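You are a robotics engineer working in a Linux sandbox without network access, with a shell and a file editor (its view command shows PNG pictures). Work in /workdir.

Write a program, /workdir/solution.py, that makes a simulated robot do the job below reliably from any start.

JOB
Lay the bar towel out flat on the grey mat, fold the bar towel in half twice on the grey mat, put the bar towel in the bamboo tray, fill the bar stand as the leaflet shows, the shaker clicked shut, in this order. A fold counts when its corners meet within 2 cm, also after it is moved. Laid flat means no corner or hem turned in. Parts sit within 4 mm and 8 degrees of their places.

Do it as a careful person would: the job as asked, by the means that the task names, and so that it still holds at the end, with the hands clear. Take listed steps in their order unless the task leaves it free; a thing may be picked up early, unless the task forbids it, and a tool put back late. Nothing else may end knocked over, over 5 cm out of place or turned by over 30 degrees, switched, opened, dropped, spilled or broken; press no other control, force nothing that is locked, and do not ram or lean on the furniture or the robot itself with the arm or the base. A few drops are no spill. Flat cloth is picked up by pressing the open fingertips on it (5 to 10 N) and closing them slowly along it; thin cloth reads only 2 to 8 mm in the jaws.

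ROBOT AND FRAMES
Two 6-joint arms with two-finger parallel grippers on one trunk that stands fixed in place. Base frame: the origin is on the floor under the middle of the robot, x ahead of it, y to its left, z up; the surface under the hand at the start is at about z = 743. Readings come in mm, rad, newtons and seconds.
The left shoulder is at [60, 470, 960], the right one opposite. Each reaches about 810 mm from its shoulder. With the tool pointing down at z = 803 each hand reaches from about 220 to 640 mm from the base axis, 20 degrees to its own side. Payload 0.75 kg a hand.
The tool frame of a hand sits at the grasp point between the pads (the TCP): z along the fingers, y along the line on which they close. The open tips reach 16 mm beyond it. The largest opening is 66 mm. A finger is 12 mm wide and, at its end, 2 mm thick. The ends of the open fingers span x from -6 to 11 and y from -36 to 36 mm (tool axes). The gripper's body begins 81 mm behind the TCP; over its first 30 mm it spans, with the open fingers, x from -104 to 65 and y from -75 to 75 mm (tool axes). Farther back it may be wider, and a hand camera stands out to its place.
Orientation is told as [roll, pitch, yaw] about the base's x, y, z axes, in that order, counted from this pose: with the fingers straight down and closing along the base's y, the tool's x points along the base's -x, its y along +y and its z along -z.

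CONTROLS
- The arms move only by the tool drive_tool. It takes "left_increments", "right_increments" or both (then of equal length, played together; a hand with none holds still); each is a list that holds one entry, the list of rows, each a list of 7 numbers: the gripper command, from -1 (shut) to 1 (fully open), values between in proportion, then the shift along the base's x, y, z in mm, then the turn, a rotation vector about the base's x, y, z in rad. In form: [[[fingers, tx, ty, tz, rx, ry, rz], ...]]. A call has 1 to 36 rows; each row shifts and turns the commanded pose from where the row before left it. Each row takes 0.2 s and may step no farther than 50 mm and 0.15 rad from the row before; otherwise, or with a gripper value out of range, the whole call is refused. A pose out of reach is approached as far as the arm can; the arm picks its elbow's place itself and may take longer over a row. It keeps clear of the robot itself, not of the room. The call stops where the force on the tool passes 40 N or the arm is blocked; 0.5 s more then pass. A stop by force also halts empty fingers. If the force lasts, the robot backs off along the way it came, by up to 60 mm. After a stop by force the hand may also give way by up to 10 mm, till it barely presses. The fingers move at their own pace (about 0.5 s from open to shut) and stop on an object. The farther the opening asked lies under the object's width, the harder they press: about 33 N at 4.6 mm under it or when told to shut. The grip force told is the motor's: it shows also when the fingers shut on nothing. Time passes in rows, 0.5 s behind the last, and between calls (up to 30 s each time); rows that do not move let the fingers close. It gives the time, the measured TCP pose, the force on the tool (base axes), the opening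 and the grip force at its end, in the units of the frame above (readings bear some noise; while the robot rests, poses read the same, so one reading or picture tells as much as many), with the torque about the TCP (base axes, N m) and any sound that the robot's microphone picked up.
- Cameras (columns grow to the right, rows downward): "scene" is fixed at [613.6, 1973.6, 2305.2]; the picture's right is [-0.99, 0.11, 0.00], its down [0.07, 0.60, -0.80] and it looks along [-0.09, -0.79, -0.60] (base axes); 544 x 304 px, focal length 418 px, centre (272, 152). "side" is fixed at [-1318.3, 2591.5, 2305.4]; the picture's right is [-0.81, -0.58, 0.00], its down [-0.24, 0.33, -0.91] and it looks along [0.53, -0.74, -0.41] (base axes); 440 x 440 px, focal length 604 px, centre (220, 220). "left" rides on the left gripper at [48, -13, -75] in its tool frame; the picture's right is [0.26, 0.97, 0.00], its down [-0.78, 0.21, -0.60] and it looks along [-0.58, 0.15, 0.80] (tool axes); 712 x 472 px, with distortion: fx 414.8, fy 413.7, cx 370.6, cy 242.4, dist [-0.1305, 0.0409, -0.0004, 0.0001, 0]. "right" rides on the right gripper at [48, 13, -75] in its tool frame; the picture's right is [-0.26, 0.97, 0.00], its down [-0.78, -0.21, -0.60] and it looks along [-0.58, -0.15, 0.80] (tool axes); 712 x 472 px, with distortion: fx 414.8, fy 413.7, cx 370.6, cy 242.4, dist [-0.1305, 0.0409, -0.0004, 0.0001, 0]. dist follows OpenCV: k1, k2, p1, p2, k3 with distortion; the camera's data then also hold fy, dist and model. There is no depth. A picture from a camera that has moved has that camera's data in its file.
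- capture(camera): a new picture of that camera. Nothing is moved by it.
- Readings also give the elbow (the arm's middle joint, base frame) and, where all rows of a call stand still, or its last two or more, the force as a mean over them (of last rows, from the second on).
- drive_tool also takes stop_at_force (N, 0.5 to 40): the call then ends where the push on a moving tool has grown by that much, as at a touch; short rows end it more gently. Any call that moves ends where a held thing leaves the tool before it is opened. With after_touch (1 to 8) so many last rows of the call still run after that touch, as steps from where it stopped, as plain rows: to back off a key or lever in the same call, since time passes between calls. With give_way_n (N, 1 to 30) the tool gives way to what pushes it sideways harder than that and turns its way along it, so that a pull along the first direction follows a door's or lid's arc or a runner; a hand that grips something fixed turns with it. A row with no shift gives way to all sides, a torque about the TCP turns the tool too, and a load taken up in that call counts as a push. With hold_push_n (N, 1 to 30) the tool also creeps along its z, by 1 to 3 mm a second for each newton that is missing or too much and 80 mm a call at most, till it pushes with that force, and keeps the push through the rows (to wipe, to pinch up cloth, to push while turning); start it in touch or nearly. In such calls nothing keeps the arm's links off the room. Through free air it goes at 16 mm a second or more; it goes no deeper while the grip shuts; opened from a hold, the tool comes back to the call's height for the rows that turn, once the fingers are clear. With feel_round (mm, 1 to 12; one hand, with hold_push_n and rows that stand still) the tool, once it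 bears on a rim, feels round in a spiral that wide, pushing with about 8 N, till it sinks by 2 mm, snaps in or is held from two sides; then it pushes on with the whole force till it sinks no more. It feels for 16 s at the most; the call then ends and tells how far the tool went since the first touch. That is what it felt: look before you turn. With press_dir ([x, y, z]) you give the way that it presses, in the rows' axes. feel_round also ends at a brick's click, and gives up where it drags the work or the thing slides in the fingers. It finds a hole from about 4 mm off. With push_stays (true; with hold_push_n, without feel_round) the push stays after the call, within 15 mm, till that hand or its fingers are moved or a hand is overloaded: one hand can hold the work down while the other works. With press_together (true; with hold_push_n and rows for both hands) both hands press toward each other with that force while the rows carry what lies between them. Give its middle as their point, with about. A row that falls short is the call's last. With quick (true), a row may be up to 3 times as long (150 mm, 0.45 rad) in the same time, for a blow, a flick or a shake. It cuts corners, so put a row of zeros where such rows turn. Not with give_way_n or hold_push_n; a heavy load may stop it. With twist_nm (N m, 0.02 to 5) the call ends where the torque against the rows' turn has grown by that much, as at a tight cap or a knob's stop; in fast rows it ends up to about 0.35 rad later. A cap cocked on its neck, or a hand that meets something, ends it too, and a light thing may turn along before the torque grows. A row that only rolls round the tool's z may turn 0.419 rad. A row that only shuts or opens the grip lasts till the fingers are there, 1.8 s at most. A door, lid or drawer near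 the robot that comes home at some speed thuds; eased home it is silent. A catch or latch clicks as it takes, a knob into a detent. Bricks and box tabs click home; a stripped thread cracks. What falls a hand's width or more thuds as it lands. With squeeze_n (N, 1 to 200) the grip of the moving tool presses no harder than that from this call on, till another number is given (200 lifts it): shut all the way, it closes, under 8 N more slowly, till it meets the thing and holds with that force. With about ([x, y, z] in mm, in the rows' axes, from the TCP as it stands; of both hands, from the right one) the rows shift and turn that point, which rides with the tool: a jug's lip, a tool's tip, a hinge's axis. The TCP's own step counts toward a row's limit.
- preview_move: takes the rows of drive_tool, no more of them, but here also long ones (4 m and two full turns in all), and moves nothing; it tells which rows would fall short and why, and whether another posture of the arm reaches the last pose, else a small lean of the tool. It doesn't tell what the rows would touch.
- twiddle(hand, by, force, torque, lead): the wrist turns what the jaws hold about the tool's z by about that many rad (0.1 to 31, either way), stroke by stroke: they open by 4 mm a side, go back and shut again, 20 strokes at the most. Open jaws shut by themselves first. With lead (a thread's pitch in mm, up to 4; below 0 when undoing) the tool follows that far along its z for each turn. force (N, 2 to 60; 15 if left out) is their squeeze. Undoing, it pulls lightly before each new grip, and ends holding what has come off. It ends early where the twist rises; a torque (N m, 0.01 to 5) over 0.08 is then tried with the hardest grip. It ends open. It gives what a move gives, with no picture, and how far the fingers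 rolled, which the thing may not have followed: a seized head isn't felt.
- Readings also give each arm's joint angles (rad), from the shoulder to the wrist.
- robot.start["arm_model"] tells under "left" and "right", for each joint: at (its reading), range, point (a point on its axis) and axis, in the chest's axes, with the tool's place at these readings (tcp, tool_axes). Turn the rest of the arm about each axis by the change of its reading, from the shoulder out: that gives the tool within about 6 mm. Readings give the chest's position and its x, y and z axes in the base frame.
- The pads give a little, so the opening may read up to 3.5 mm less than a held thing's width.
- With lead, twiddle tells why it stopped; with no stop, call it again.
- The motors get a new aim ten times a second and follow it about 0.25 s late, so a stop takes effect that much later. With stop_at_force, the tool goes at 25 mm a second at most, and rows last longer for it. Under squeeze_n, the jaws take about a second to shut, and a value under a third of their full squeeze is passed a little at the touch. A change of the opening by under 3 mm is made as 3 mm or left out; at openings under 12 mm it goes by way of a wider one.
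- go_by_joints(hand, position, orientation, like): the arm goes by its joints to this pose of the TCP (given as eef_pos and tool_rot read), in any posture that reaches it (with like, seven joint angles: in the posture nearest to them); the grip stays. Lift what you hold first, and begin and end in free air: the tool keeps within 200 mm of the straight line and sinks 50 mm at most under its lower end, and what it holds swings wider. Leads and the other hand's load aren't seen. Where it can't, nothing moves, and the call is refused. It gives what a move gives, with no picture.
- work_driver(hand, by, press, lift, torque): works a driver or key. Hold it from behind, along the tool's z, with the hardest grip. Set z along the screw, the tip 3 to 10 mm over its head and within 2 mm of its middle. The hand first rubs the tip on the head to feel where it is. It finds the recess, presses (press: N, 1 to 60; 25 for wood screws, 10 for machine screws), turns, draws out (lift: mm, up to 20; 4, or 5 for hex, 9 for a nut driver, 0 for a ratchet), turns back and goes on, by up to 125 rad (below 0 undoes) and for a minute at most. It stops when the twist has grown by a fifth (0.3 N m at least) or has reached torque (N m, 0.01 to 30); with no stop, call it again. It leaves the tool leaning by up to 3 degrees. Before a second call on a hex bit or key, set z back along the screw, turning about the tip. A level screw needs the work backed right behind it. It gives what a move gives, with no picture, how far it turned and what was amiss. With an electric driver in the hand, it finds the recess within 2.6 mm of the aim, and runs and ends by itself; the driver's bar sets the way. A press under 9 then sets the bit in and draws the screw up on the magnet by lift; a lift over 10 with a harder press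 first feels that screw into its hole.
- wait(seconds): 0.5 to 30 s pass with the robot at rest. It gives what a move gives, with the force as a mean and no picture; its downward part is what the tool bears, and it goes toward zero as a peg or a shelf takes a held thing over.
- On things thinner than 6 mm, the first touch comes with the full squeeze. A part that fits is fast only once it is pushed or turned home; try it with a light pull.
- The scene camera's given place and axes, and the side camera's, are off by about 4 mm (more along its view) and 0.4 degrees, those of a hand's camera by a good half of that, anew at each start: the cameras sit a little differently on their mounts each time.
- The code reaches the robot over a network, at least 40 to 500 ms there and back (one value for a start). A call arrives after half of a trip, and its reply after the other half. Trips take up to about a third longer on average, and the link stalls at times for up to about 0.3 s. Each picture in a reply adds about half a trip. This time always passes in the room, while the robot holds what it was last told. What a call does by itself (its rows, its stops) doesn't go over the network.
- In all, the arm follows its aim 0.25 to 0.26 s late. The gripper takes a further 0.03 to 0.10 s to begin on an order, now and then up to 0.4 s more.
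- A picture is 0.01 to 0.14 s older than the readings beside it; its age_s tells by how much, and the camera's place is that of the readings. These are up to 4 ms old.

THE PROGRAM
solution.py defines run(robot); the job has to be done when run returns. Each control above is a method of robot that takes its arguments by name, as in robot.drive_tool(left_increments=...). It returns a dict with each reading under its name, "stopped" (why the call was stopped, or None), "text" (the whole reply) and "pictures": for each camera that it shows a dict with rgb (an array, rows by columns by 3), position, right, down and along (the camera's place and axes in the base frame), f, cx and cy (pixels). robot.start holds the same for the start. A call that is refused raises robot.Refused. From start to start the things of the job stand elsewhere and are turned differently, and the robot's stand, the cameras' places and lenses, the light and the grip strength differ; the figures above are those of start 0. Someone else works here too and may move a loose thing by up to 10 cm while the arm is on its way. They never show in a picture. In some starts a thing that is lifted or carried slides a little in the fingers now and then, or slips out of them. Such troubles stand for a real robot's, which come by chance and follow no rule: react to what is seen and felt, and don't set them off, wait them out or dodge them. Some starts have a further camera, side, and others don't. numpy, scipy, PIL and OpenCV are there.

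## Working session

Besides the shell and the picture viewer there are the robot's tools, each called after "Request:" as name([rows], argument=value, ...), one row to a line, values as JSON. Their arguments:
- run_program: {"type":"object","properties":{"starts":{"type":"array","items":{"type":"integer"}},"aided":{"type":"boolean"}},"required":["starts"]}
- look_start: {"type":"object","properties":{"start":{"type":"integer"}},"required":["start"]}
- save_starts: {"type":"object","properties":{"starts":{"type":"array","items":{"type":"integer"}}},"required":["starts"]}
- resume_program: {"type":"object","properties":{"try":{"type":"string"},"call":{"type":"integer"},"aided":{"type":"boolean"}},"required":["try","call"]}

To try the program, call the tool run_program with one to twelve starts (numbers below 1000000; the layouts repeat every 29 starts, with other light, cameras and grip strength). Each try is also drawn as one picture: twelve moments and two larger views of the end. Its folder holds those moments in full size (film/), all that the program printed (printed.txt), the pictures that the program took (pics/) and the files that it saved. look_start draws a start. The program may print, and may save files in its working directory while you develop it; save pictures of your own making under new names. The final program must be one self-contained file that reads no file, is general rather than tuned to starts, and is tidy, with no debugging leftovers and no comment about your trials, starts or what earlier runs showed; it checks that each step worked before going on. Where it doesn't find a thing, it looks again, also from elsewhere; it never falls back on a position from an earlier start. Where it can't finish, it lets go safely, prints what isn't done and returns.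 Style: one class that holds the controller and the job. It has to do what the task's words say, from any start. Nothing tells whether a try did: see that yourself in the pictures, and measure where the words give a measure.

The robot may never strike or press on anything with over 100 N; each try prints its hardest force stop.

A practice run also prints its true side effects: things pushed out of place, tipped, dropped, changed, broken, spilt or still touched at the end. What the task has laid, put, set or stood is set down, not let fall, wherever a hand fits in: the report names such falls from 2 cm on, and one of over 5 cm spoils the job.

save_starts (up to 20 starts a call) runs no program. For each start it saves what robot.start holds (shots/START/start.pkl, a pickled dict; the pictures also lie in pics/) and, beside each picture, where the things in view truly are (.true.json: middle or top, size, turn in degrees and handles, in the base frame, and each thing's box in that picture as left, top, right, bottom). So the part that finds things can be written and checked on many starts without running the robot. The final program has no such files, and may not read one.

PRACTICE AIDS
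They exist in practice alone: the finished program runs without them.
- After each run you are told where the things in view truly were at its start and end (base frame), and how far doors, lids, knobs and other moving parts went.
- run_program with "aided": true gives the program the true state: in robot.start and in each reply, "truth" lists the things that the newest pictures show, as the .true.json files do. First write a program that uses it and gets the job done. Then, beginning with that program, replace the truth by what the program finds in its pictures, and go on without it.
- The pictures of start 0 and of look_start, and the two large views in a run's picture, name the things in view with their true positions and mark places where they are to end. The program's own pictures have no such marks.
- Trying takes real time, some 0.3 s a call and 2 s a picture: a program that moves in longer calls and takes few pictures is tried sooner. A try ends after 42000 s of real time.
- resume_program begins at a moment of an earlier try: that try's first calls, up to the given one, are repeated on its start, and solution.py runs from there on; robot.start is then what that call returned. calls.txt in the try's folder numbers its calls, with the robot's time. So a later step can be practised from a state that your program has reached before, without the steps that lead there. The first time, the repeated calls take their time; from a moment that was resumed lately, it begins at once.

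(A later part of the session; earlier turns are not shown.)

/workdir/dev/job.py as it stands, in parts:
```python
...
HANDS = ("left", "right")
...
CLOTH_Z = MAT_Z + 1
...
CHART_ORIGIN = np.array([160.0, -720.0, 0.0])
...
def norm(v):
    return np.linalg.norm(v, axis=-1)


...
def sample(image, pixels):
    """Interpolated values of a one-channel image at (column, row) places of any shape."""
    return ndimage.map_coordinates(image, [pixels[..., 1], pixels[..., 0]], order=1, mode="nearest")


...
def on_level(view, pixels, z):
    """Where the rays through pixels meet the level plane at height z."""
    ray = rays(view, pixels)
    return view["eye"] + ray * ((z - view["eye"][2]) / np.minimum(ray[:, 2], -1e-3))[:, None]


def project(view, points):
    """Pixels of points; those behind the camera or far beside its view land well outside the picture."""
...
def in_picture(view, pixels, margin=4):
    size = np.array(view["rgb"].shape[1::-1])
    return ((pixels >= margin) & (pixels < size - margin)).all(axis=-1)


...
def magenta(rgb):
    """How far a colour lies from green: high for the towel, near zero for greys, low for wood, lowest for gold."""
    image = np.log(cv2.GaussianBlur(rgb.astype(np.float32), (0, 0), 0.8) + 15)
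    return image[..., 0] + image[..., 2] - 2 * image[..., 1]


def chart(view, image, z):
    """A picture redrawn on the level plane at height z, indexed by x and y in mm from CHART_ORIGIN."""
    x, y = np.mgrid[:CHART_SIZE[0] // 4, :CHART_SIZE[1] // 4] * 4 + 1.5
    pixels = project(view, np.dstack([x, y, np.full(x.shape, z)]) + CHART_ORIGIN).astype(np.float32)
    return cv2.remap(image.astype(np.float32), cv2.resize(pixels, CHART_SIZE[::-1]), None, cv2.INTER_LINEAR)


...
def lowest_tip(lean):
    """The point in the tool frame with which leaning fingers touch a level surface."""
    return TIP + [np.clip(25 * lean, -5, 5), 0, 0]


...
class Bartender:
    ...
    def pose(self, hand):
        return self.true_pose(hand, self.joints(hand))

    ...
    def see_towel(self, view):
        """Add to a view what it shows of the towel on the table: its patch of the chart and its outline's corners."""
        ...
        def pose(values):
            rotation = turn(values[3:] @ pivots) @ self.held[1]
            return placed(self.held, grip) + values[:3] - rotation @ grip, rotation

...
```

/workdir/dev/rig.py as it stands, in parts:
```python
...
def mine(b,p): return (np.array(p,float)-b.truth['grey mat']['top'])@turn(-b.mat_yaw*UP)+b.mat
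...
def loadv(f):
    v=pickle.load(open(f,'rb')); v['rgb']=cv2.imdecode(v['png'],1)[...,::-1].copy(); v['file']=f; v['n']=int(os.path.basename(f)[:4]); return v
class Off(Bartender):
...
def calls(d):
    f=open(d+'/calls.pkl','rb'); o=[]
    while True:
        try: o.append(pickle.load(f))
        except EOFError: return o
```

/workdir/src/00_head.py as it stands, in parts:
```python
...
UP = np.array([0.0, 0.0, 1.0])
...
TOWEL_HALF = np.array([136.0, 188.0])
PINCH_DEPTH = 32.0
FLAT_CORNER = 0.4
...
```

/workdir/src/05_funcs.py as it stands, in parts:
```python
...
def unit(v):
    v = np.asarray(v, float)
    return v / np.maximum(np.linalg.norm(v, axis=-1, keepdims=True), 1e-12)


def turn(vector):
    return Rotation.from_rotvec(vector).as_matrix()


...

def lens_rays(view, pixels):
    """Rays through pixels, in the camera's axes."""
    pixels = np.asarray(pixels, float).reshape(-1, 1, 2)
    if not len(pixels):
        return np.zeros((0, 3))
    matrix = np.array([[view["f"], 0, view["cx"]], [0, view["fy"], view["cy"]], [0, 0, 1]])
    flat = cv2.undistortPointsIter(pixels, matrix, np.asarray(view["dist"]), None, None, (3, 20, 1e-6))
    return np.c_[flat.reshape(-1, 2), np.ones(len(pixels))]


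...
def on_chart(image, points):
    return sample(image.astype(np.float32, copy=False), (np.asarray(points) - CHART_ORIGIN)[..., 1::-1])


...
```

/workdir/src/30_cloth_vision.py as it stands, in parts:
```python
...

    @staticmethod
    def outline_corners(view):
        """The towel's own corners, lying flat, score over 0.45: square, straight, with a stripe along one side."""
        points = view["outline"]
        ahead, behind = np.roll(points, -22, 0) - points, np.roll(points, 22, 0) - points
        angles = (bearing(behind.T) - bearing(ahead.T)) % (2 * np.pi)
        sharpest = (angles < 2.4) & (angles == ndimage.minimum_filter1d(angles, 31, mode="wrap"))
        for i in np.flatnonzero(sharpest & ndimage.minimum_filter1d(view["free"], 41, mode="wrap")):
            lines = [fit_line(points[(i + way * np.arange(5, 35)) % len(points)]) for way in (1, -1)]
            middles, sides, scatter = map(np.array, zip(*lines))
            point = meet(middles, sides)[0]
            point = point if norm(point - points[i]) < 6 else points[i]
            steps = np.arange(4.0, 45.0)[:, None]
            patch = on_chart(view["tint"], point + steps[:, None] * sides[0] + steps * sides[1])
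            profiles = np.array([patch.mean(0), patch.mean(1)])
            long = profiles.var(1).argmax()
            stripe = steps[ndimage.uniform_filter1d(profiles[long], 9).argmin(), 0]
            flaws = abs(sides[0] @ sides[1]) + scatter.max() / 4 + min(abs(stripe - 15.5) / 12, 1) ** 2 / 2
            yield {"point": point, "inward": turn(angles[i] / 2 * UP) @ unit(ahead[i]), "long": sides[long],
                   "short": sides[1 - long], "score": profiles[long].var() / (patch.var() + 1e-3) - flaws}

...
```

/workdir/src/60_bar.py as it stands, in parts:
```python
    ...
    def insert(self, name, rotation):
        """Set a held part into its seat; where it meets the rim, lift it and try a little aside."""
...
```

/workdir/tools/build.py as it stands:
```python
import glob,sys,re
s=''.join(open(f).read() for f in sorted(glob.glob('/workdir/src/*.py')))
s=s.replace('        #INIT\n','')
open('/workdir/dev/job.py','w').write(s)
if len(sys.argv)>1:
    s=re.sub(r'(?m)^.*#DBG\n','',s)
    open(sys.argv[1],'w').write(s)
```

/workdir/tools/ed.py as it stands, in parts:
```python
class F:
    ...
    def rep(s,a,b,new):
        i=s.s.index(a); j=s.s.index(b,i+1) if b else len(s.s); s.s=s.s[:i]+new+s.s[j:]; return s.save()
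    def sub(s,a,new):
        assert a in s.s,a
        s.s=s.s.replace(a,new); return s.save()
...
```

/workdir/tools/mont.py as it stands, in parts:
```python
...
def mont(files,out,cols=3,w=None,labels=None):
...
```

```bash
cd /workdir && cat tools/pp.py tools/ch.py; ls runs/046_start8/v | tr '\n' ' ' | cut -c1-900; which gcc cc g++ clang; python3 tools/pp.py 3 600 046_8:92,106,112,124,146,160
```

```text
# pp.py cols width run_startS:n[,n..] ...
import sys; sys.path[:0]=['/workdir/dev','/workdir/tools']
from rig import *; from mont import mont
ims=[];L=[]
for a in sys.argv[3:]:
    r,ns=a.split(':'); r=r.replace('_','_start')
    for n in ns.split(','):
        for f in glob.glob(f'/workdir/runs/{r}/v/{int(n):04d}*'):
            ims.append(loadv(f)['rgb'][::-1,::-1,::-1].copy()); L.append(f.split('start')[1][:-4])
mont(ims,'/workdir/view/a.jpg',int(sys.argv[1]),int(sys.argv[2]),L)
# ch.py cols width half run_S:n,n ... top-down crops
import sys; sys.path[:0]=['/workdir/dev','/workdir/tools']
from tw import *
ims=[];L=[]; H=int(sys.argv[3])
for a in sys.argv[4:]:
    r,ns=a.split(':'); r=r.replace('_','_start')
    for d in sorted(glob.glob('/workdir/runs/'+r)):
        b=Off(d); fs=sorted(glob.glob(d+'/v/*'))
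        for n in map(int,ns.split(',')):
            for f in ([fs[n]] if n<0 else glob.glob(f'{d}/v/{n:04d}*')):
                v=b.see_towel(loadv(f)); im=draw(b,v,(H,H))
                if im is not None: ims.append(im); L.append(f.split('runs/')[1][:-4].replace('_start','_').replace('/v/',' '))
mont(ims,'/workdir/view/a.jpg',int(sys.argv[1]),int(sys.argv[2]),L)
0002_left.pkl 0003_right.pkl 0006_left.pkl 0008_left.pkl 0010_left.pkl 0012_left.pkl 0014_left.pkl 0016_left.pkl 0018_left.pkl 0020_left.pkl 0022_left.pkl 0024_left.pkl 0026_left.pkl 0028_left.pkl 0031_right.pkl 0033_right.pkl 0035_right.pkl 0037_right.pkl 0039_right.pkl 0041_right.pkl 0043_right.pkl 0045_right.pkl 0047_right.pkl 0049_right.pkl 0051_right.pkl 0053_right.pkl 0056_left.pkl 0058_left.pkl 0060_left.pkl 0062_left.pkl 0064_right.pkl 0066_right.pkl 0078_left.pkl 0092_right.pkl 0106_left.pkl 0112_left.pkl 0124_right.pkl 0132_right.pkl 0134_right.pkl 0146_left.pkl 0160_right.pkl 0166_right.pkl 0180_left.pkl 0194_right.pkl 0212_right.pkl 0214_right.pkl 0216_right.pkl 0228_left.pkl 0234_left.pkl 0240_left.pkl 0246_left.pkl 0258_right.pkl 0270_left.pkl 0271_right.pkl 0273_left.pkl 0275_right.pkl 0277_left.pkl 0279_right.pkl 0291_left.pkl 0292_right.pkl 0294_left.pkl 0296_right.pkl 0which: no gcc in (/usr/local/sbin:/usr/local/bin:/usr/sbin:/usr/bin:/sbin:/bin)
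which: no cc in (/usr/local/sbin:/usr/local/bin:/usr/sbin:/usr/bin:/sbin:/bin)
which: no g++ in (/usr/local/sbin:/usr/local/bin:/usr/sbin:/usr/bin:/sbin:/bin)
which: no clang in (/usr/local/sbin:/usr/local/bin:/usr/sbin:/usr/bin:/sbin:/bin)
```

View /workdir/view/a.jpg

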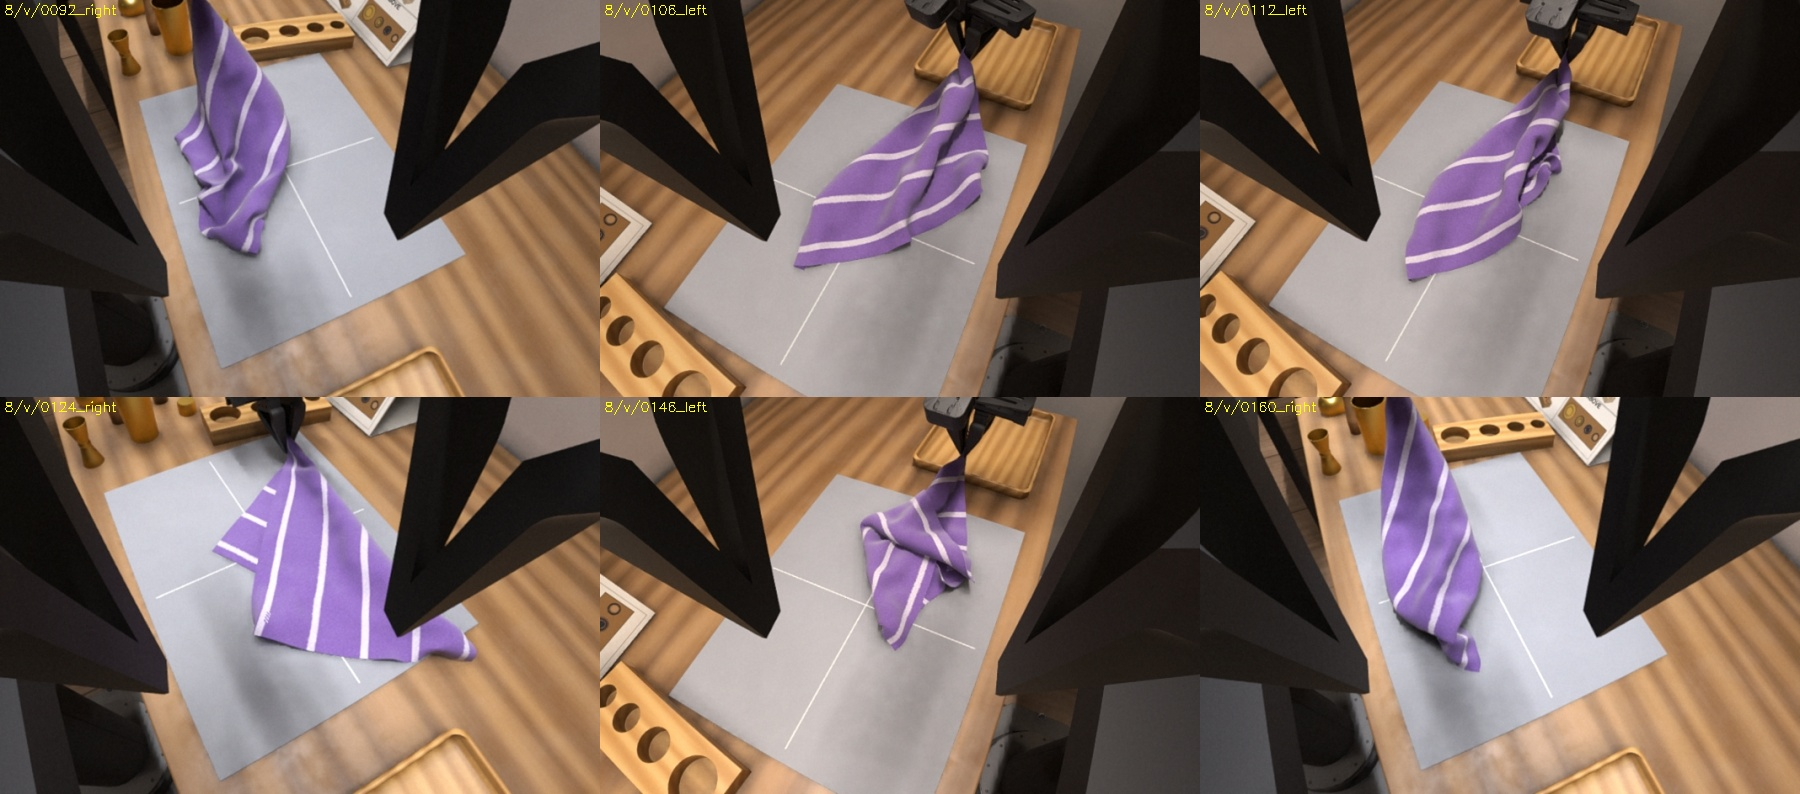

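```bash
cd /workdir; cat tools/tw.py | head -40; for d in runs/0*; do n=$(ls $d/v 2>/dev/null | wc -l); s=$(ls $d/state_* 2>/dev/null | wc -l); echo -n "${d#runs/}:$n/$s "; done | sed 's/_start/_/g'
```

```text
# tw.py RUNGLOB from to [cols width]
import sys; sys.path[:0]=['/workdir/dev','/workdir/tools']
from rig import *; from mont import mont
def px(p): return tuple(np.round((np.asarray(p)-CHART_ORIGIN)[1::-1]).astype(int).tolist())
def draw(b,v,half=(200,260)):
    im=chart(v,v['rgb'],CLOTH_Z).astype(np.uint8)[...,::-1].copy()
    if v['middle'] is None: return None
    for p in v['outline'][::4]: cv2.circle(im,px(p),0,(0,255,0),1)
    for c in v['corners']: cv2.line(im,px(c['point']),px(c['point']-20*c['inward']),(0,0,255) if c.get('real',1)>0.5 else (255,128,0),2)
    if 'bar towel' in v.get('truth',{}):
        off=b.mat-v['truth']['grey mat']['top']
        for p in v['truth']['bar towel']['own_corners']:
            p=mine(b,p); q=on_level(v,project(v,p),CLOTH_Z)[0]; cv2.circle(im,px(q),4,(0,255,255) if p[2]<750 else (255,255,0),1)
    c=px(v['middle']); im=cv2.copyMakeBorder(im,300,300,300,300,0)
    return im[c[1]+300-half[0]:c[1]+300+half[0],c[0]+300-half[1]:c[0]+300+half[1]][::-1,::-1]
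def views(g,a,z):
    for d in sorted(glob.glob('/workdir/runs/'+g)):
        if not glob.glob(d+'/state_*'): continue
        b=Off(d)
        for f in sorted(glob.glob(d+'/v/*.pkl')):
            if a<=int(os.path.basename(f)[:4])<=z:
                v=loadv(f)
                if v['gap']>60: yield b,v
if __name__=='__main__':
    ims=[];L=[]
    for b,v in views(sys.argv[1],int(sys.argv[2]),int(sys.argv[3])):
        if v['axes'][2,2]>-0.5 or (v['hand']=='right' and os.path.exists(os.path.dirname(v['file'])+'/%04d_left.pkl'%(v['n']-1))): continue
        t=time.time(); b.see_towel(v); t=time.time()-t; im=draw(b,v)
        if im is not None: ims.append(im); L.append(v['file'].split('start')[1][:-4])
    print(len(ims),t)
    mont(ims,'/workdir/view/a.jpg',int(sys.argv[4]) if len(sys.argv)>4 else 5,int(sys.argv[5]) if len(sys.argv)>5 else 360,L)
002_0:0/0 003_0:0/0 003_12:0/0 003_4:0/0 003_7:0/0 004_16:0/0 005_0:0/0 005_4:0/0 005_7:0/0 006_12:27/1 006_16:26/1 006_5:27/1 007_12:34/2 007_16:34/2 007_5:34/2 008_0:41/4 008_12:41/4 008_16:41/4 008_4:41/4 008_5:41/4 008_7:41/4 009_12:11/1 010_4:11/1 011_0:34/1 011_15:30/1 011_2:30/1 011_4:44/3 011_7:34/1 011_9:32/1 012_0:32/3 012_15:31/3 012_2:32/3 012_4:32/3 012_7:32/3 012_9:32/3 013_0:4/1 014_15:0/1 015_15:4/1 016_15:4/1 017_15:4/1 018_0:32/4 018_15:32/4 018_2:34/5 018_4:36/6 018_7:32/4 018_9:32/4 019_0:30/3 019_15:34/5 019_2:34/5 019_4:32/4 019_7:30/3 019_9:34/5 020_0:29/2 020_15:30/3 020_2:30/3 020_4:38/5 020_7:38/5 020_9:34/4 021_0:42/9 021_15:34/4 021_2:42/9 021_4:46/11 021_7:42/9 021_9:49/11 022_4:5/2 023_4:9/3 024_4:12/3 025_4:7/2 026_4:10/2 027_4:11/3 028_4:11/3 029_1:45/7 029_13:48/7 029_15:35/2 029_16:44/7 029_3:48/7 029_6:40/6 030_19:44/2 030_9:44/2 031_9:9/1 032_2:58/9 032_9:53/8 033_2:0/1 033_5:0/1 033_9:0/1 034_1:58/9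 034_19:62/9 034_8:52/8 034_9:70/9 035_9:0/1 036_1:65/8 036_19:66/9 036_8:62/8 036_9:77/10 037_0:65/8 037_1:56/8 037_10:78/3 037_11:68/9 037_12:116/9 037_13:61/8 037_15:69/9 037_3:80/10 037_4:56/8 037_6:56/8 037_7:56/8 037_8:128/13 038_12:56/8 038_15:73/9 038_3:56/8 038_8:98/8 038_9:81/11 039_14:67/8 039_17:63/8 039_8:108/10 039_9:62/8 040_0:46/5 040_13:51/5 040_15:46/5 040_2:49/5 040_5:49/5 040_7:47/5 041_0:39/5 041_15:38/5 041_4:38/5 041_7:34/2 042_4:6/2 043_4:8/2 044_4:0/1 045_4:4/2 046_0:54/6 046_13:53/8 046_15:49/8 046_5:65/6 046_7:76/12 046_8:64/7 
```

```bash
cd /workdir && cat > tools/cset.py <<'E'
# collect crops around outline corners -> data/corners_RUN.pkl
import sys; sys.path[:0]=['/workdir/dev','/workdir/tools']
from rig import *
os.makedirs('/workdir/data',exist_ok=True)
def one(d):
    out=[]
    if not glob.glob(d+'/state_*'): return out
    b=Off(d)
    if not getattr(b,'finger_shadow',None): return out
    for f in sorted(glob.glob(d+'/v/*.pkl')):
        if int(os.path.basename(f)[:4])<54: continue
        v=loadv(f)
        if v['gap']<60 or 'bar towel' not in v.get('truth',{}): continue
        tc=mine(b,v['truth']['bar towel']['own_corners'])
        if not in_picture(v,project(v,tc)).any(): continue
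        b.see_towel(v)
        if v['middle'] is None: continue
        rgb=np.pad(chart(v,v['rgb'],CLOTH_Z).astype(np.uint8),((70,70),(70,70),(0,0)))
        q=on_level(v,project(v,tc),CLOTH_Z)
        for c in v['corners']:
            i,j=np.round(c['point']-CHART_ORIGIN)[:2].astype(int)
            if not(0<=i<720 and 0<=j<1400): continue
            dist=norm(q-c['point']); k=dist.argmin()
            out.append(dict(file=f,c=c,crop=rgb[i:i+141,j:j+141].copy(),d=dist[k],z=tc[k,2]-743,k=k,open=v['truth']['bar towel']['lies_open'],range=norm(v['eye']-c['point'])))
    return out
if __name__=='__main__':
    from multiprocessing import Pool
    ds=[d for g in sys.argv[1:] for d in sorted(glob.glob('/workdir/runs/'+g+'_*'))]
    with Pool(2) as p: r=p.map(one,ds,1)
    for d,o in zip(ds,r): pickle.dump(o,open('/workdir/data/c_'+os.path.basename(d)+'.pkl','wb'))
    print(sum(map(len,r)))
E
time python3 tools/cset.py 011 012 018 019 020 021 029 040 041 046 2>&1 | tail -3
cat > /tmp/s.py <<'E'
import sys; sys.path[:0]=['/workdir/dev','/workdir/tools']
from rig import *; from mont import mont
A=[x for f in sorted(glob.glob('/workdir/data/c_*')) for x in pickle.load(open(f,'rb'))]
s=np.array([a['c']['score'] for a in A]); d=np.array([a['d'] for a in A]); z=np.array([a['z'] for a in A])
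bins=np.arange(-1.5,1.01,0.15)
print(np.round(bins,2).tolist())
for n,m in (('true low',(d<9)&(z<6)),('true high',(d<9)&(z>=6)),('near',(d>=9)&(d<25)),('false',d>=25)): print(n,np.histogram(s[m],bins)[0])
I=[i for i in np.argsort(-s) if d[i]<9 and z[i]<6 and s[i]<0.42]
I=I[::max(1,len(I)//60)][:60]
mont([cv2.resize(A[i]['crop'][...,::-1],None,fx=1.2,fy=1.2) for i in I],'/workdir/view/a.jpg',12,160,['%.2f'%s[i] for i in I])
E
python3 /tmp/s.py
```

```text
2508
[-1.5, -1.35, -1.2, -1.05, -0.9, -0.75, -0.6, -0.45, -0.3, -0.15, -0.0, 0.15, 0.3, 0.45, 0.6, 0.75, 0.9]
true low [ 18  18  15  13  15  10  35  14  16  18  40  80 196 229 119  22]
true high [ 3 16 14 14 30 23 13 12 18 15 22 26 21 21  8  0]
near [20 18 20 49 25 35 15  8  9  9  8  7  5  6  0  0]
false [ 52  53  74 103 108 119  92  65  86  70  78  65  44  41  23   2]
real	0m57.854s
user	1m47.849s
sys	0m3.822s
```

View /workdir/view/a.jpg

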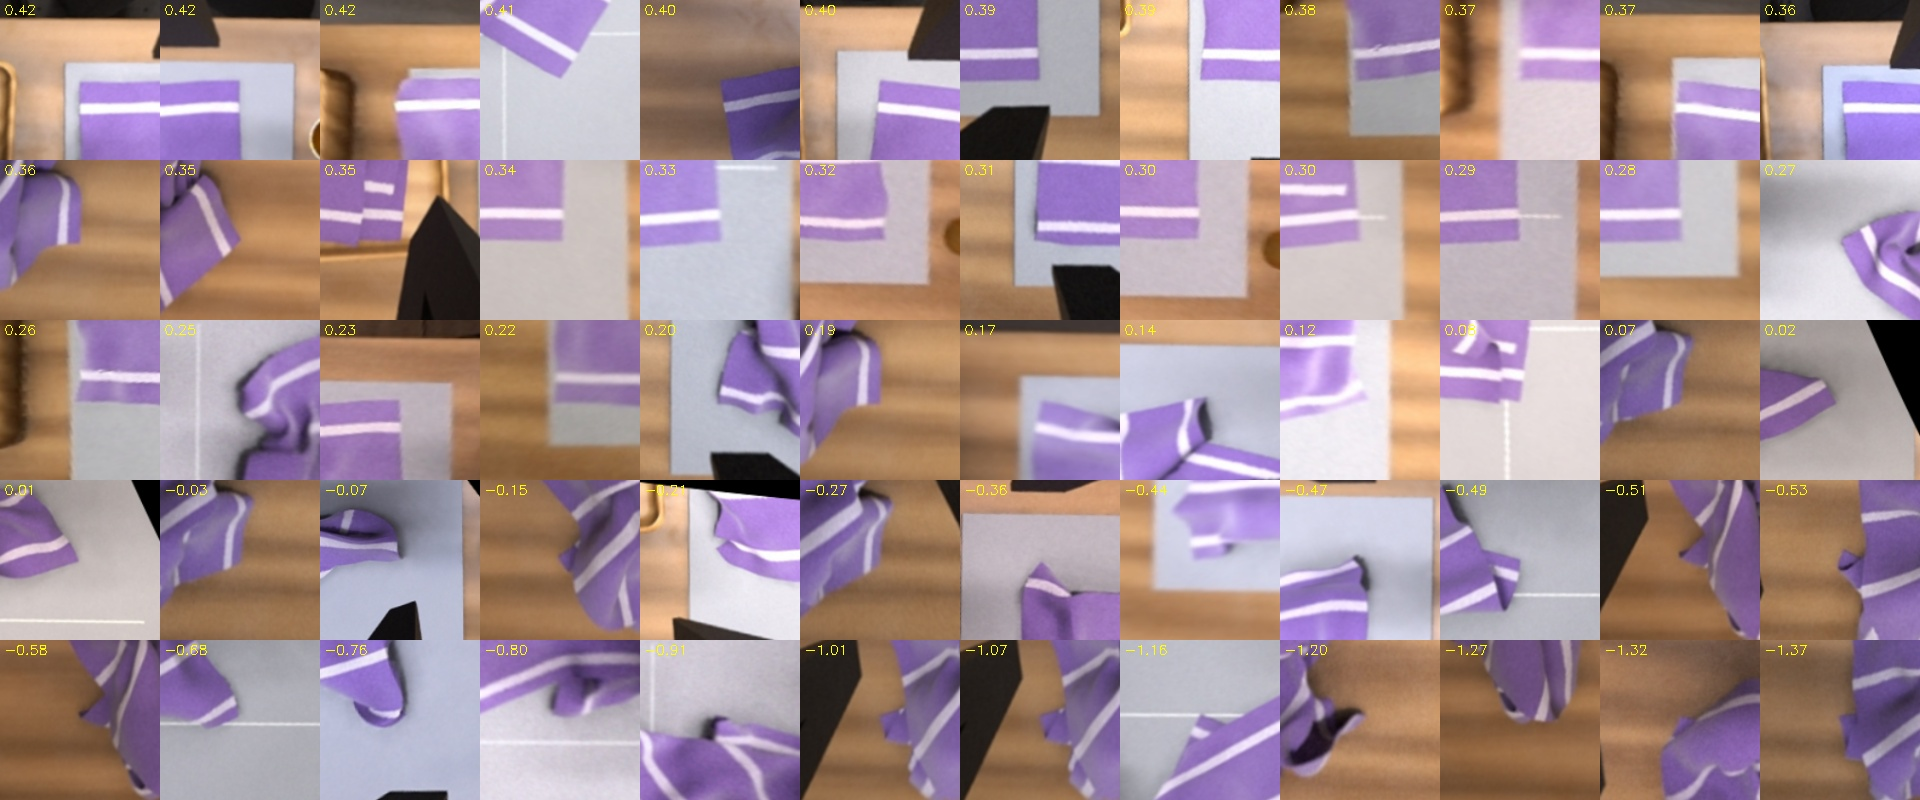

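```bash
cd /workdir && cat > /tmp/s.py <<'E'
import sys; sys.path[:0]=['/workdir/dev','/workdir/tools']
from rig import *; from mont import mont
A=[x for f in sorted(glob.glob('/workdir/data/c_*')) for x in pickle.load(open(f,'rb'))]
R={k:[] for k in range(4)}; P={k:[] for k in range(4)}
for a in A:
    c=a['c']
    if a['d']<5 and a['z']<3 and c['score']>0.1:
        t=np.minimum(magenta(a['crop']),0.5)
        o=c['point']-np.round(c['point'])+70
        s=np.arange(4,60.)[:,None]; l=np.arange(5,30.)[:,None]
        p=o+l[:,None]*c['long']+s*c['short']
        pr=sample(t,p[...,1::-1]).mean(0)
        R[a['k']].append(s[ndimage.uniform_filter1d(pr[:40],9).argmin(),0]); P[a['k']].append(pr)
for k in R: print(k,np.bincount(np.array(R[k],int),minlength=30)[10:30])
np.set_printoptions(precision=2)
for k in R: print(k,np.median(P[k],0)[:32])
E
python3 /tmp/s.py; python3 tools/pp.py 2 800 046_13:127,128
```

```text
0 [ 0  0  0  0  2  2  0  0  0  0  1  2  9 32 62  8  0  0  0  0]
1 [ 1  0  0  6 15 34 17  4  0  0  0  0  0  0  0  0  0  0  0  0]
2 [ 1  0  0  4 16 41 50  2  0  0  0  0  0  0  0  0  0  0  0  0]
3 [  0   0   0   0   1   1   0   0   0   0   0   6  31 105  66   2   1   0   0   0]
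0 [0.5  0.5  0.5  0.5  0.5  0.5  0.5  0.5  0.5  0.5  0.5  0.5  0.5  0.5  0.47 0.36 0.23 0.14 0.11 0.1  0.1  0.12 0.15 0.21 0.32 0.43 0.5  0.5  0.5  0.5  0.5  0.5 ]
1 [0.5  0.5  0.5  0.5  0.5  0.49 0.41 0.3  0.2  0.14 0.1  0.08 0.09 0.13 0.2  0.31 0.43 0.5  0.5  0.5  0.5  0.5  0.5  0.5  0.5  0.5  0.5  0.5  0.5  0.5  0.5  0.5 ]
2 [0.5  0.5  0.5  0.5  0.5  0.5  0.47 0.35 0.21 0.15 0.11 0.1  0.12 0.13 0.19 0.26 0.38 0.47 0.5  0.5  0.5  0.5  0.5  0.5  0.5  0.5  0.5  0.5  0.5  0.5  0.5  0.5 ]
3 [0.5  0.5  0.5  0.5  0.5  0.5  0.5  0.5  0.5  0.5  0.5  0.5  0.5  0.5  0.45 0.33 0.22 0.17 0.15 0.15 0.16 0.19 0.24 0.33 0.44 0.49 0.5  0.5  0.5  0.5  0.5  0.5 ]
```

View /workdir/view/a.jpg

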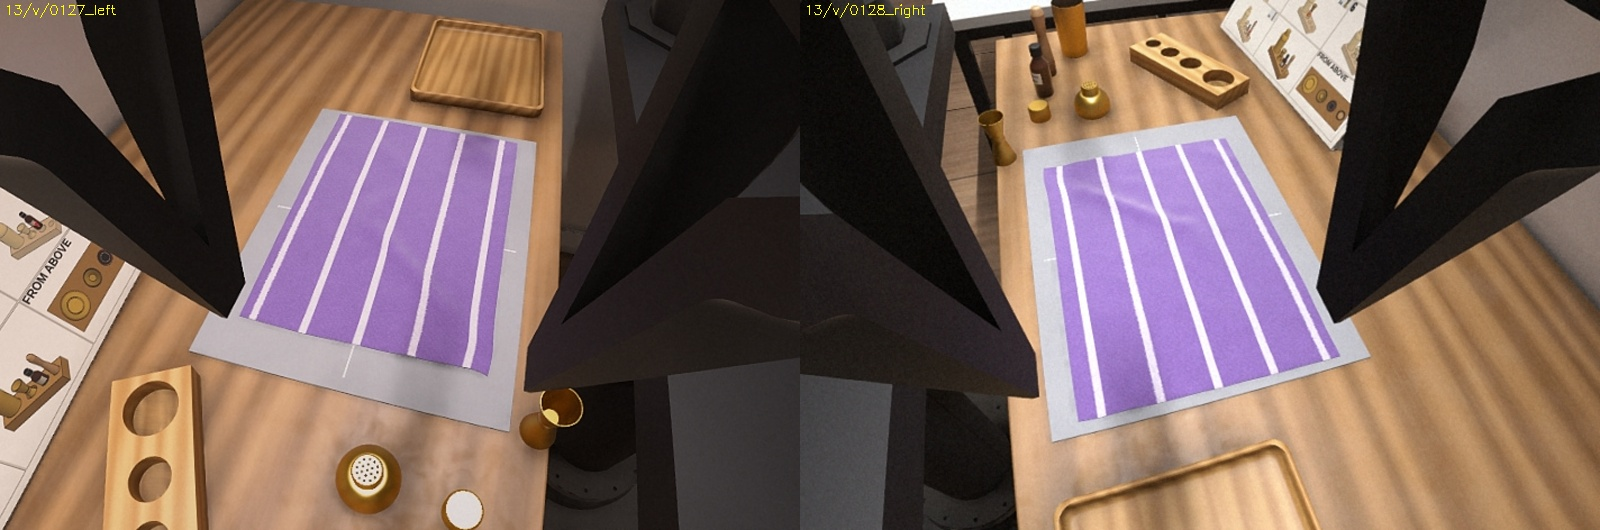

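```bash
cd /workdir; cat tools/ed.py; python3 - <<'E'
import sys; sys.path.insert(0,'/workdir/tools')
from ed import F
f=F('30_cloth_vision.py')
f.rep('''            steps = np.arange(4.0, 45.0)[:, None]''','''    @staticmethod
    def stripe_direction''','''            steps = np.arange(4.0, 38.0)[:, None]
            patch = on_chart(view["tint"], point + steps[:, None] * sides[0] + steps * sides[1])
            likeness, long, margin = max(
                (correlation(turned, -np.exp(-((steps.T - margin - off) / 4.5) ** 2) + 0 * steps), long, margin)
                for long, turned in enumerate((patch, patch.T)) for margin in STRIPE_MARGINS for off in (-1, 0, 1))
            yield {"point": point, "inward": turn(angles[i] / 2 * UP) @ unit(ahead[i]), "long": sides[long],
                   "short": sides[1 - long], "margin": margin,
                   "like": likeness, "cos": sides[0] @ sides[1], "scatter": scatter,  #DBG
                   "score": likeness - abs(sides[0] @ sides[1]) / 2 - scatter.max() / 6}

''')
f=F('05_funcs.py')
f.sub('def lens_rays(','''def correlation(a, b):
    return unit((a - a.mean()).ravel()) @ unit((b - b.mean()).ravel())


def lens_rays(''')
f=F('00_head.py')
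f.sub('PINCH_DEPTH =','''# How far the outermost stripes lie from the two long hems.
STRIPE_MARGINS = (15.3, 23.3)
PINCH_DEPTH =''')
E
python3 tools/build.py; sed -n 28,55p src/30_cloth_vision.py
```

```text
class F:
    def __init__(s,p): s.p='/workdir/src/'+p; s.s=open(s.p).read()
    def rep(s,a,b,new):
        i=s.s.index(a); j=s.s.index(b,i+1) if b else len(s.s); s.s=s.s[:i]+new+s.s[j:]; return s.save()
    def sub(s,a,new):
        assert a in s.s,a
        s.s=s.s.replace(a,new); return s.save()
    def save(s): open(s.p,'w').write(s.s); return s

    @staticmethod
    def outline_corners(view):
        """The towel's own corners, lying flat, score over 0.45: square, straight, with a stripe along one side."""
        points = view["outline"]
        ahead, behind = np.roll(points, -22, 0) - points, np.roll(points, 22, 0) - points
        angles = (bearing(behind.T) - bearing(ahead.T)) % (2 * np.pi)
        sharpest = (angles < 2.4) & (angles == ndimage.minimum_filter1d(angles, 31, mode="wrap"))
        for i in np.flatnonzero(sharpest & ndimage.minimum_filter1d(view["free"], 41, mode="wrap")):
            lines = [fit_line(points[(i + way * np.arange(5, 35)) % len(points)]) for way in (1, -1)]
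            middles, sides, scatter = map(np.array, zip(*lines))
            point = meet(middles, sides)[0]
            point = point if norm(point - points[i]) < 6 else points[i]
            steps = np.arange(4.0, 38.0)[:, None]
            patch = on_chart(view["tint"], point + steps[:, None] * sides[0] + steps * sides[1])
            likeness, long, margin = max(
                (correlation(turned, -np.exp(-((steps.T - margin - off) / 4.5) ** 2) + 0 * steps), long, margin)
                for long, turned in enumerate((patch, patch.T)) for margin in STRIPE_MARGINS for off in (-1, 0, 1))
            yield {"point": point, "inward": turn(angles[i] / 2 * UP) @ unit(ahead[i]), "long": sides[long],
                   "short": sides[1 - long], "margin": margin,
                   "like": likeness, "cos": sides[0] @ sides[1], "scatter": scatter,  #DBG
                   "score": likeness - abs(sides[0] @ sides[1]) / 2 - scatter.max() / 6}

    @staticmethod
    def stripe_direction(view, around, radius):
        """The way that the towel's stripes mostly run near a point."""
        cells = np.argwhere(grow(view["towel"], -5))
        cells = tuple(cells[norm(chart_points(cells, around[2]) - around) < radius].T)
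```

```bash
cd /workdir && python3 tools/cset.py 011 012 018 019 020 021 029 040 041 046 2>&1 | tail -3
cat > /tmp/s.py <<'E'
import sys; sys.path[:0]=['/workdir/dev','/workdir/tools']
from rig import *; from mont import mont
A=[x for f in sorted(glob.glob('/workdir/data/c_*')) for x in pickle.load(open(f,'rb'))]
s=np.array([a['c']['score'] for a in A]); d=np.array([a['d'] for a in A]); z=np.array([a['z'] for a in A]); op=np.array([a['open'] for a in A])
bins=np.arange(-0.6,1.01,0.1)
print(np.round(bins,2).tolist())
for n,m in (('true low',(d<9)&(z<6)),('true high',(d<9)&(z>=6)),('near',(d>=9)&(d<25)),('false',d>=25),('false, not laid',(d>=25)&(op<0.47))): print(n,np.histogram(s[m],bins)[0])
ok=np.array([(a['c']['margin']>20)==(a['k'] in(0,3)) for a in A])
for t in (0.3,0.5,0.6,0.7): print(t,ok[(d<9)&(s>t)].mean())
I=[i for i in np.argsort(-s) if d[i]<9 and 0.2<s[i]<0.7]; I=I[::max(1,len(I)//36)][:36]
J=[i for i in np.argsort(-s) if d[i]>20 and s[i]>0.45]; J=J[::max(1,len(J)//36)][:36]
I+=J
mont([cv2.resize(A[i]['crop'][...,::-1],None,fx=1.2,fy=1.2) for i in I],'/workdir/view/a.jpg',12,140,['%.2f'%s[i] for i in I])
E
python3 /tmp/s.py
```

```text
2508
[-0.6, -0.5, -0.4, -0.3, -0.2, -0.1, -0.0, 0.1, 0.2, 0.3, 0.4, 0.5, 0.6, 0.7, 0.8, 0.9, 1.0]
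true low [  9  23  23  22  16  11  19  12  15  12  23  46  93 218 318   0]
true high [ 7 13 23 16 22 18 14 10 10 16 24 20 27 22 19  0]
near [30 22 33 36 25 20 11  9  9  6  2 10  8  6  0  0]
false [ 68  85  99 124 143 137  61  58  67  47  49  74  38  28   8   0]
false, not laid [55 62 65 79 80 79 44 45 55 37 31 51 22 19  4  0]
0.3 0.9689737470167065
0.5 0.9829619921363041
0.6 0.9842180774748924
0.7 0.9913344887348353
```

View /workdir/view/a.jpg

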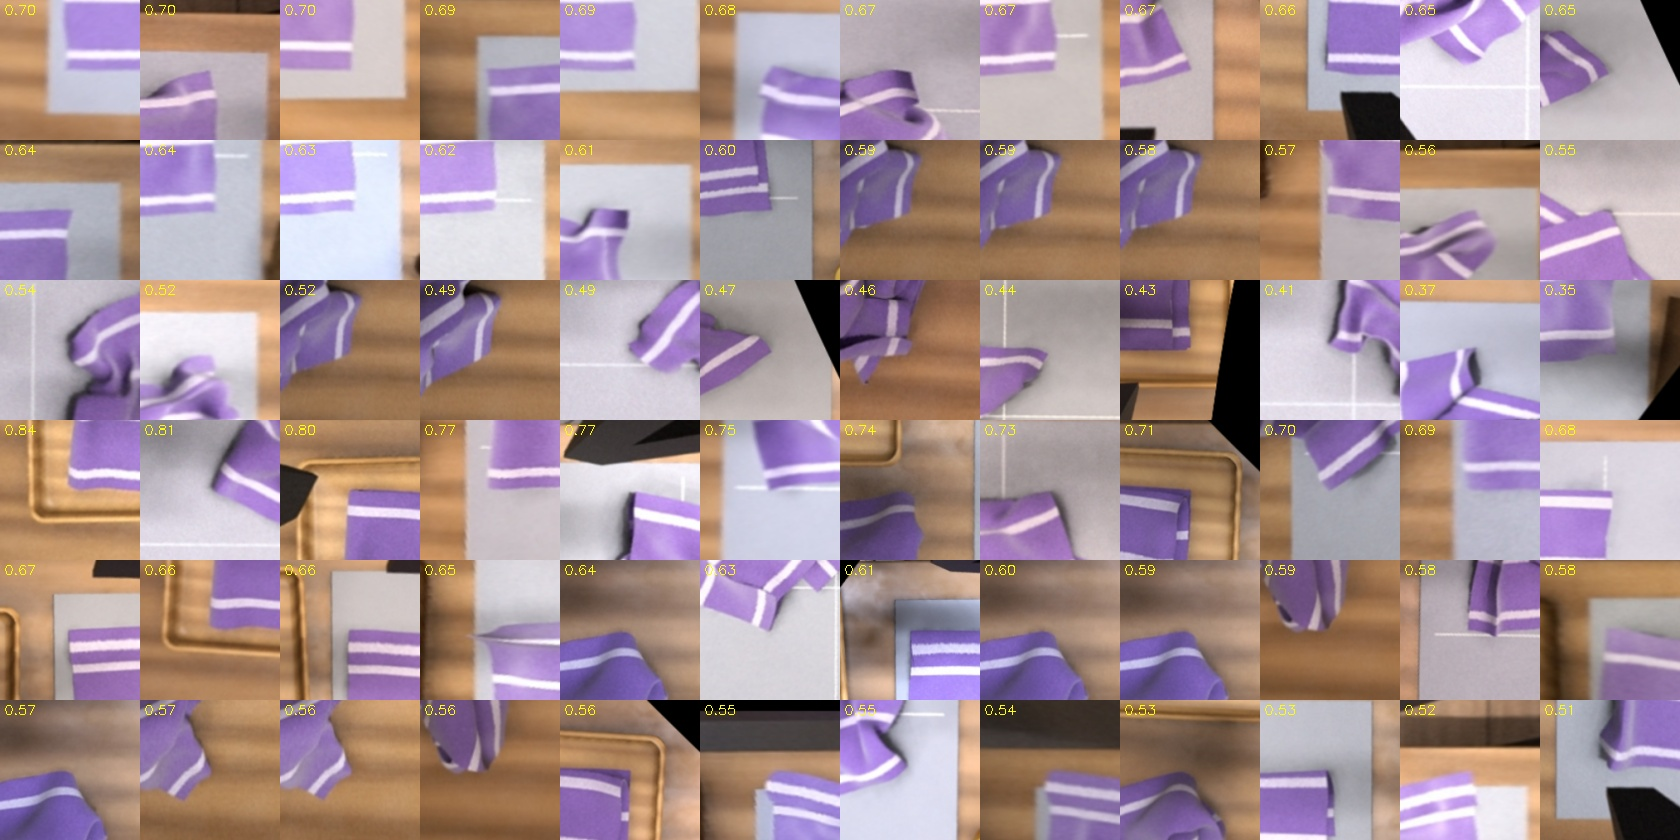

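```bash
cd /workdir && cat > tools/pin.py <<'E'
# pin.py RUNGLOB : where each pinch landed relative to the nearest true corner (along long hem, along short hem)
import sys; sys.path[:0]=['/workdir/dev','/workdir/tools']
from rig import *
for d in sorted(glob.glob('/workdir/runs/'+sys.argv[1])):
    b=Off(d); C=calls(d); fs=sorted(glob.glob(d+'/v/*'))
    for i,(n,name,k,o) in enumerate(C):
        if 'hold_push_n' not in k: continue
        for h in HANDS:
            if h+'_increments' not in k: continue
            rows=np.array(k[h+'_increments'][0]); w=(rows[0,0]+1)*33
            if w>50 and len(sys.argv)<3: continue
            f=[f for f in fs if int(os.path.basename(f)[:4])<n][-1]; tc=mine(b,pickle.load(open(f,'rb'))['truth']['bar towel']['own_corners'])
            T=[]
            for j in (i-1,i):
                b.now=C[j][3]; p,R=b.pose(h); T.append(p+R@lowest_tip(-R[2,0]))
            c=norm(tc-T[1]).argmin(); L=unit(tc[3-c]-tc[c]); S=np.cross(UP,L); S*=np.sign(S@(tc[c^1]-tc[c]))
            M=np.array([L,S,UP])
            g=[C[j][3][h+'_finger_gap'] for j in range(i,min(i+5,len(C)))]
            print(d[14:],n,h[0],'w',round(w),'lean %.2f roll %.2f'%(-R[2,0],R[2,1]),'before',M@(T[0]-tc[c])+[0,w/2,0],'after',M@(T[1]-tc[c]),g,'STOP' if o['stopped'] else '')
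E
python3 tools/pin.py '046*'
```

```text
046_start0 117 l w 31 lean 0.25 roll -0.14 before [12.1 21.6  1.2] after [10.9 13.8  0.4] [3.2, 0.0, 65.6, 65.6, 65.6] 
046_start0 117 r w 31 lean 0.00 roll 0.13 before [16.2 20.1  2.9] after [14.6 10.7  0.5] [2.8, 1.6, 65.6, 65.6, 65.6] 
046_start13 119 l w 31 lean 0.02 roll -0.12 before [12.9 21.   3.4] after [12.2 10.7  1.6] [2.2, 1.9, 1.8, 1.8, 2.1] 
046_start13 119 r w 31 lean 0.00 roll 0.12 before [15.6 18.4  3.8] after [15.7  8.8  0.6] [3.6, 2.7, 1.8, 1.8, 1.3] 
046_start13 145 r w 49 lean 0.00 roll 0.34 before [ 16.1 -25.1   5.5] after [ 36.  -49.2   2.3] [8.0, 7.8, 7.8, 7.8, 7.8] 
046_start13 162 r w 39 lean -0.00 roll 0.34 before [-93.2 -61.4   0.8] after [-84.4 -76.8  -6.7] [2.1, 2.1, 2.0, 35.7, 36.0] 
046_start15 112 l w 31 lean 0.01 roll -0.12 before [14.5 19.7  4.5] after [15.5  7.5  0.2] [3.6, 1.8, 1.8, 1.8, 2.2] 
046_start15 112 r w 31 lean 0.02 roll 0.12 before [15.1 20.7  4.1] after [16.1  7.   1.2] [3.6, 2.2, 1.8, 1.8, 1.2] 
046_start15 136 r w 49 lean 0.03 roll 0.34 before [ 14.9 -32.7   4.5] after [ 33.8 -50.5   3.4] [3.6, 3.6, 3.6, 3.6, 3.6] 
046_start15 153 r w 39 lean -0.01 roll 0.34 before [-102.9   15.2   -4.4] after [-92.6  -6.7  -9.9] [3.6, 3.6, 3.4, 36.0, 36.4] 
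```

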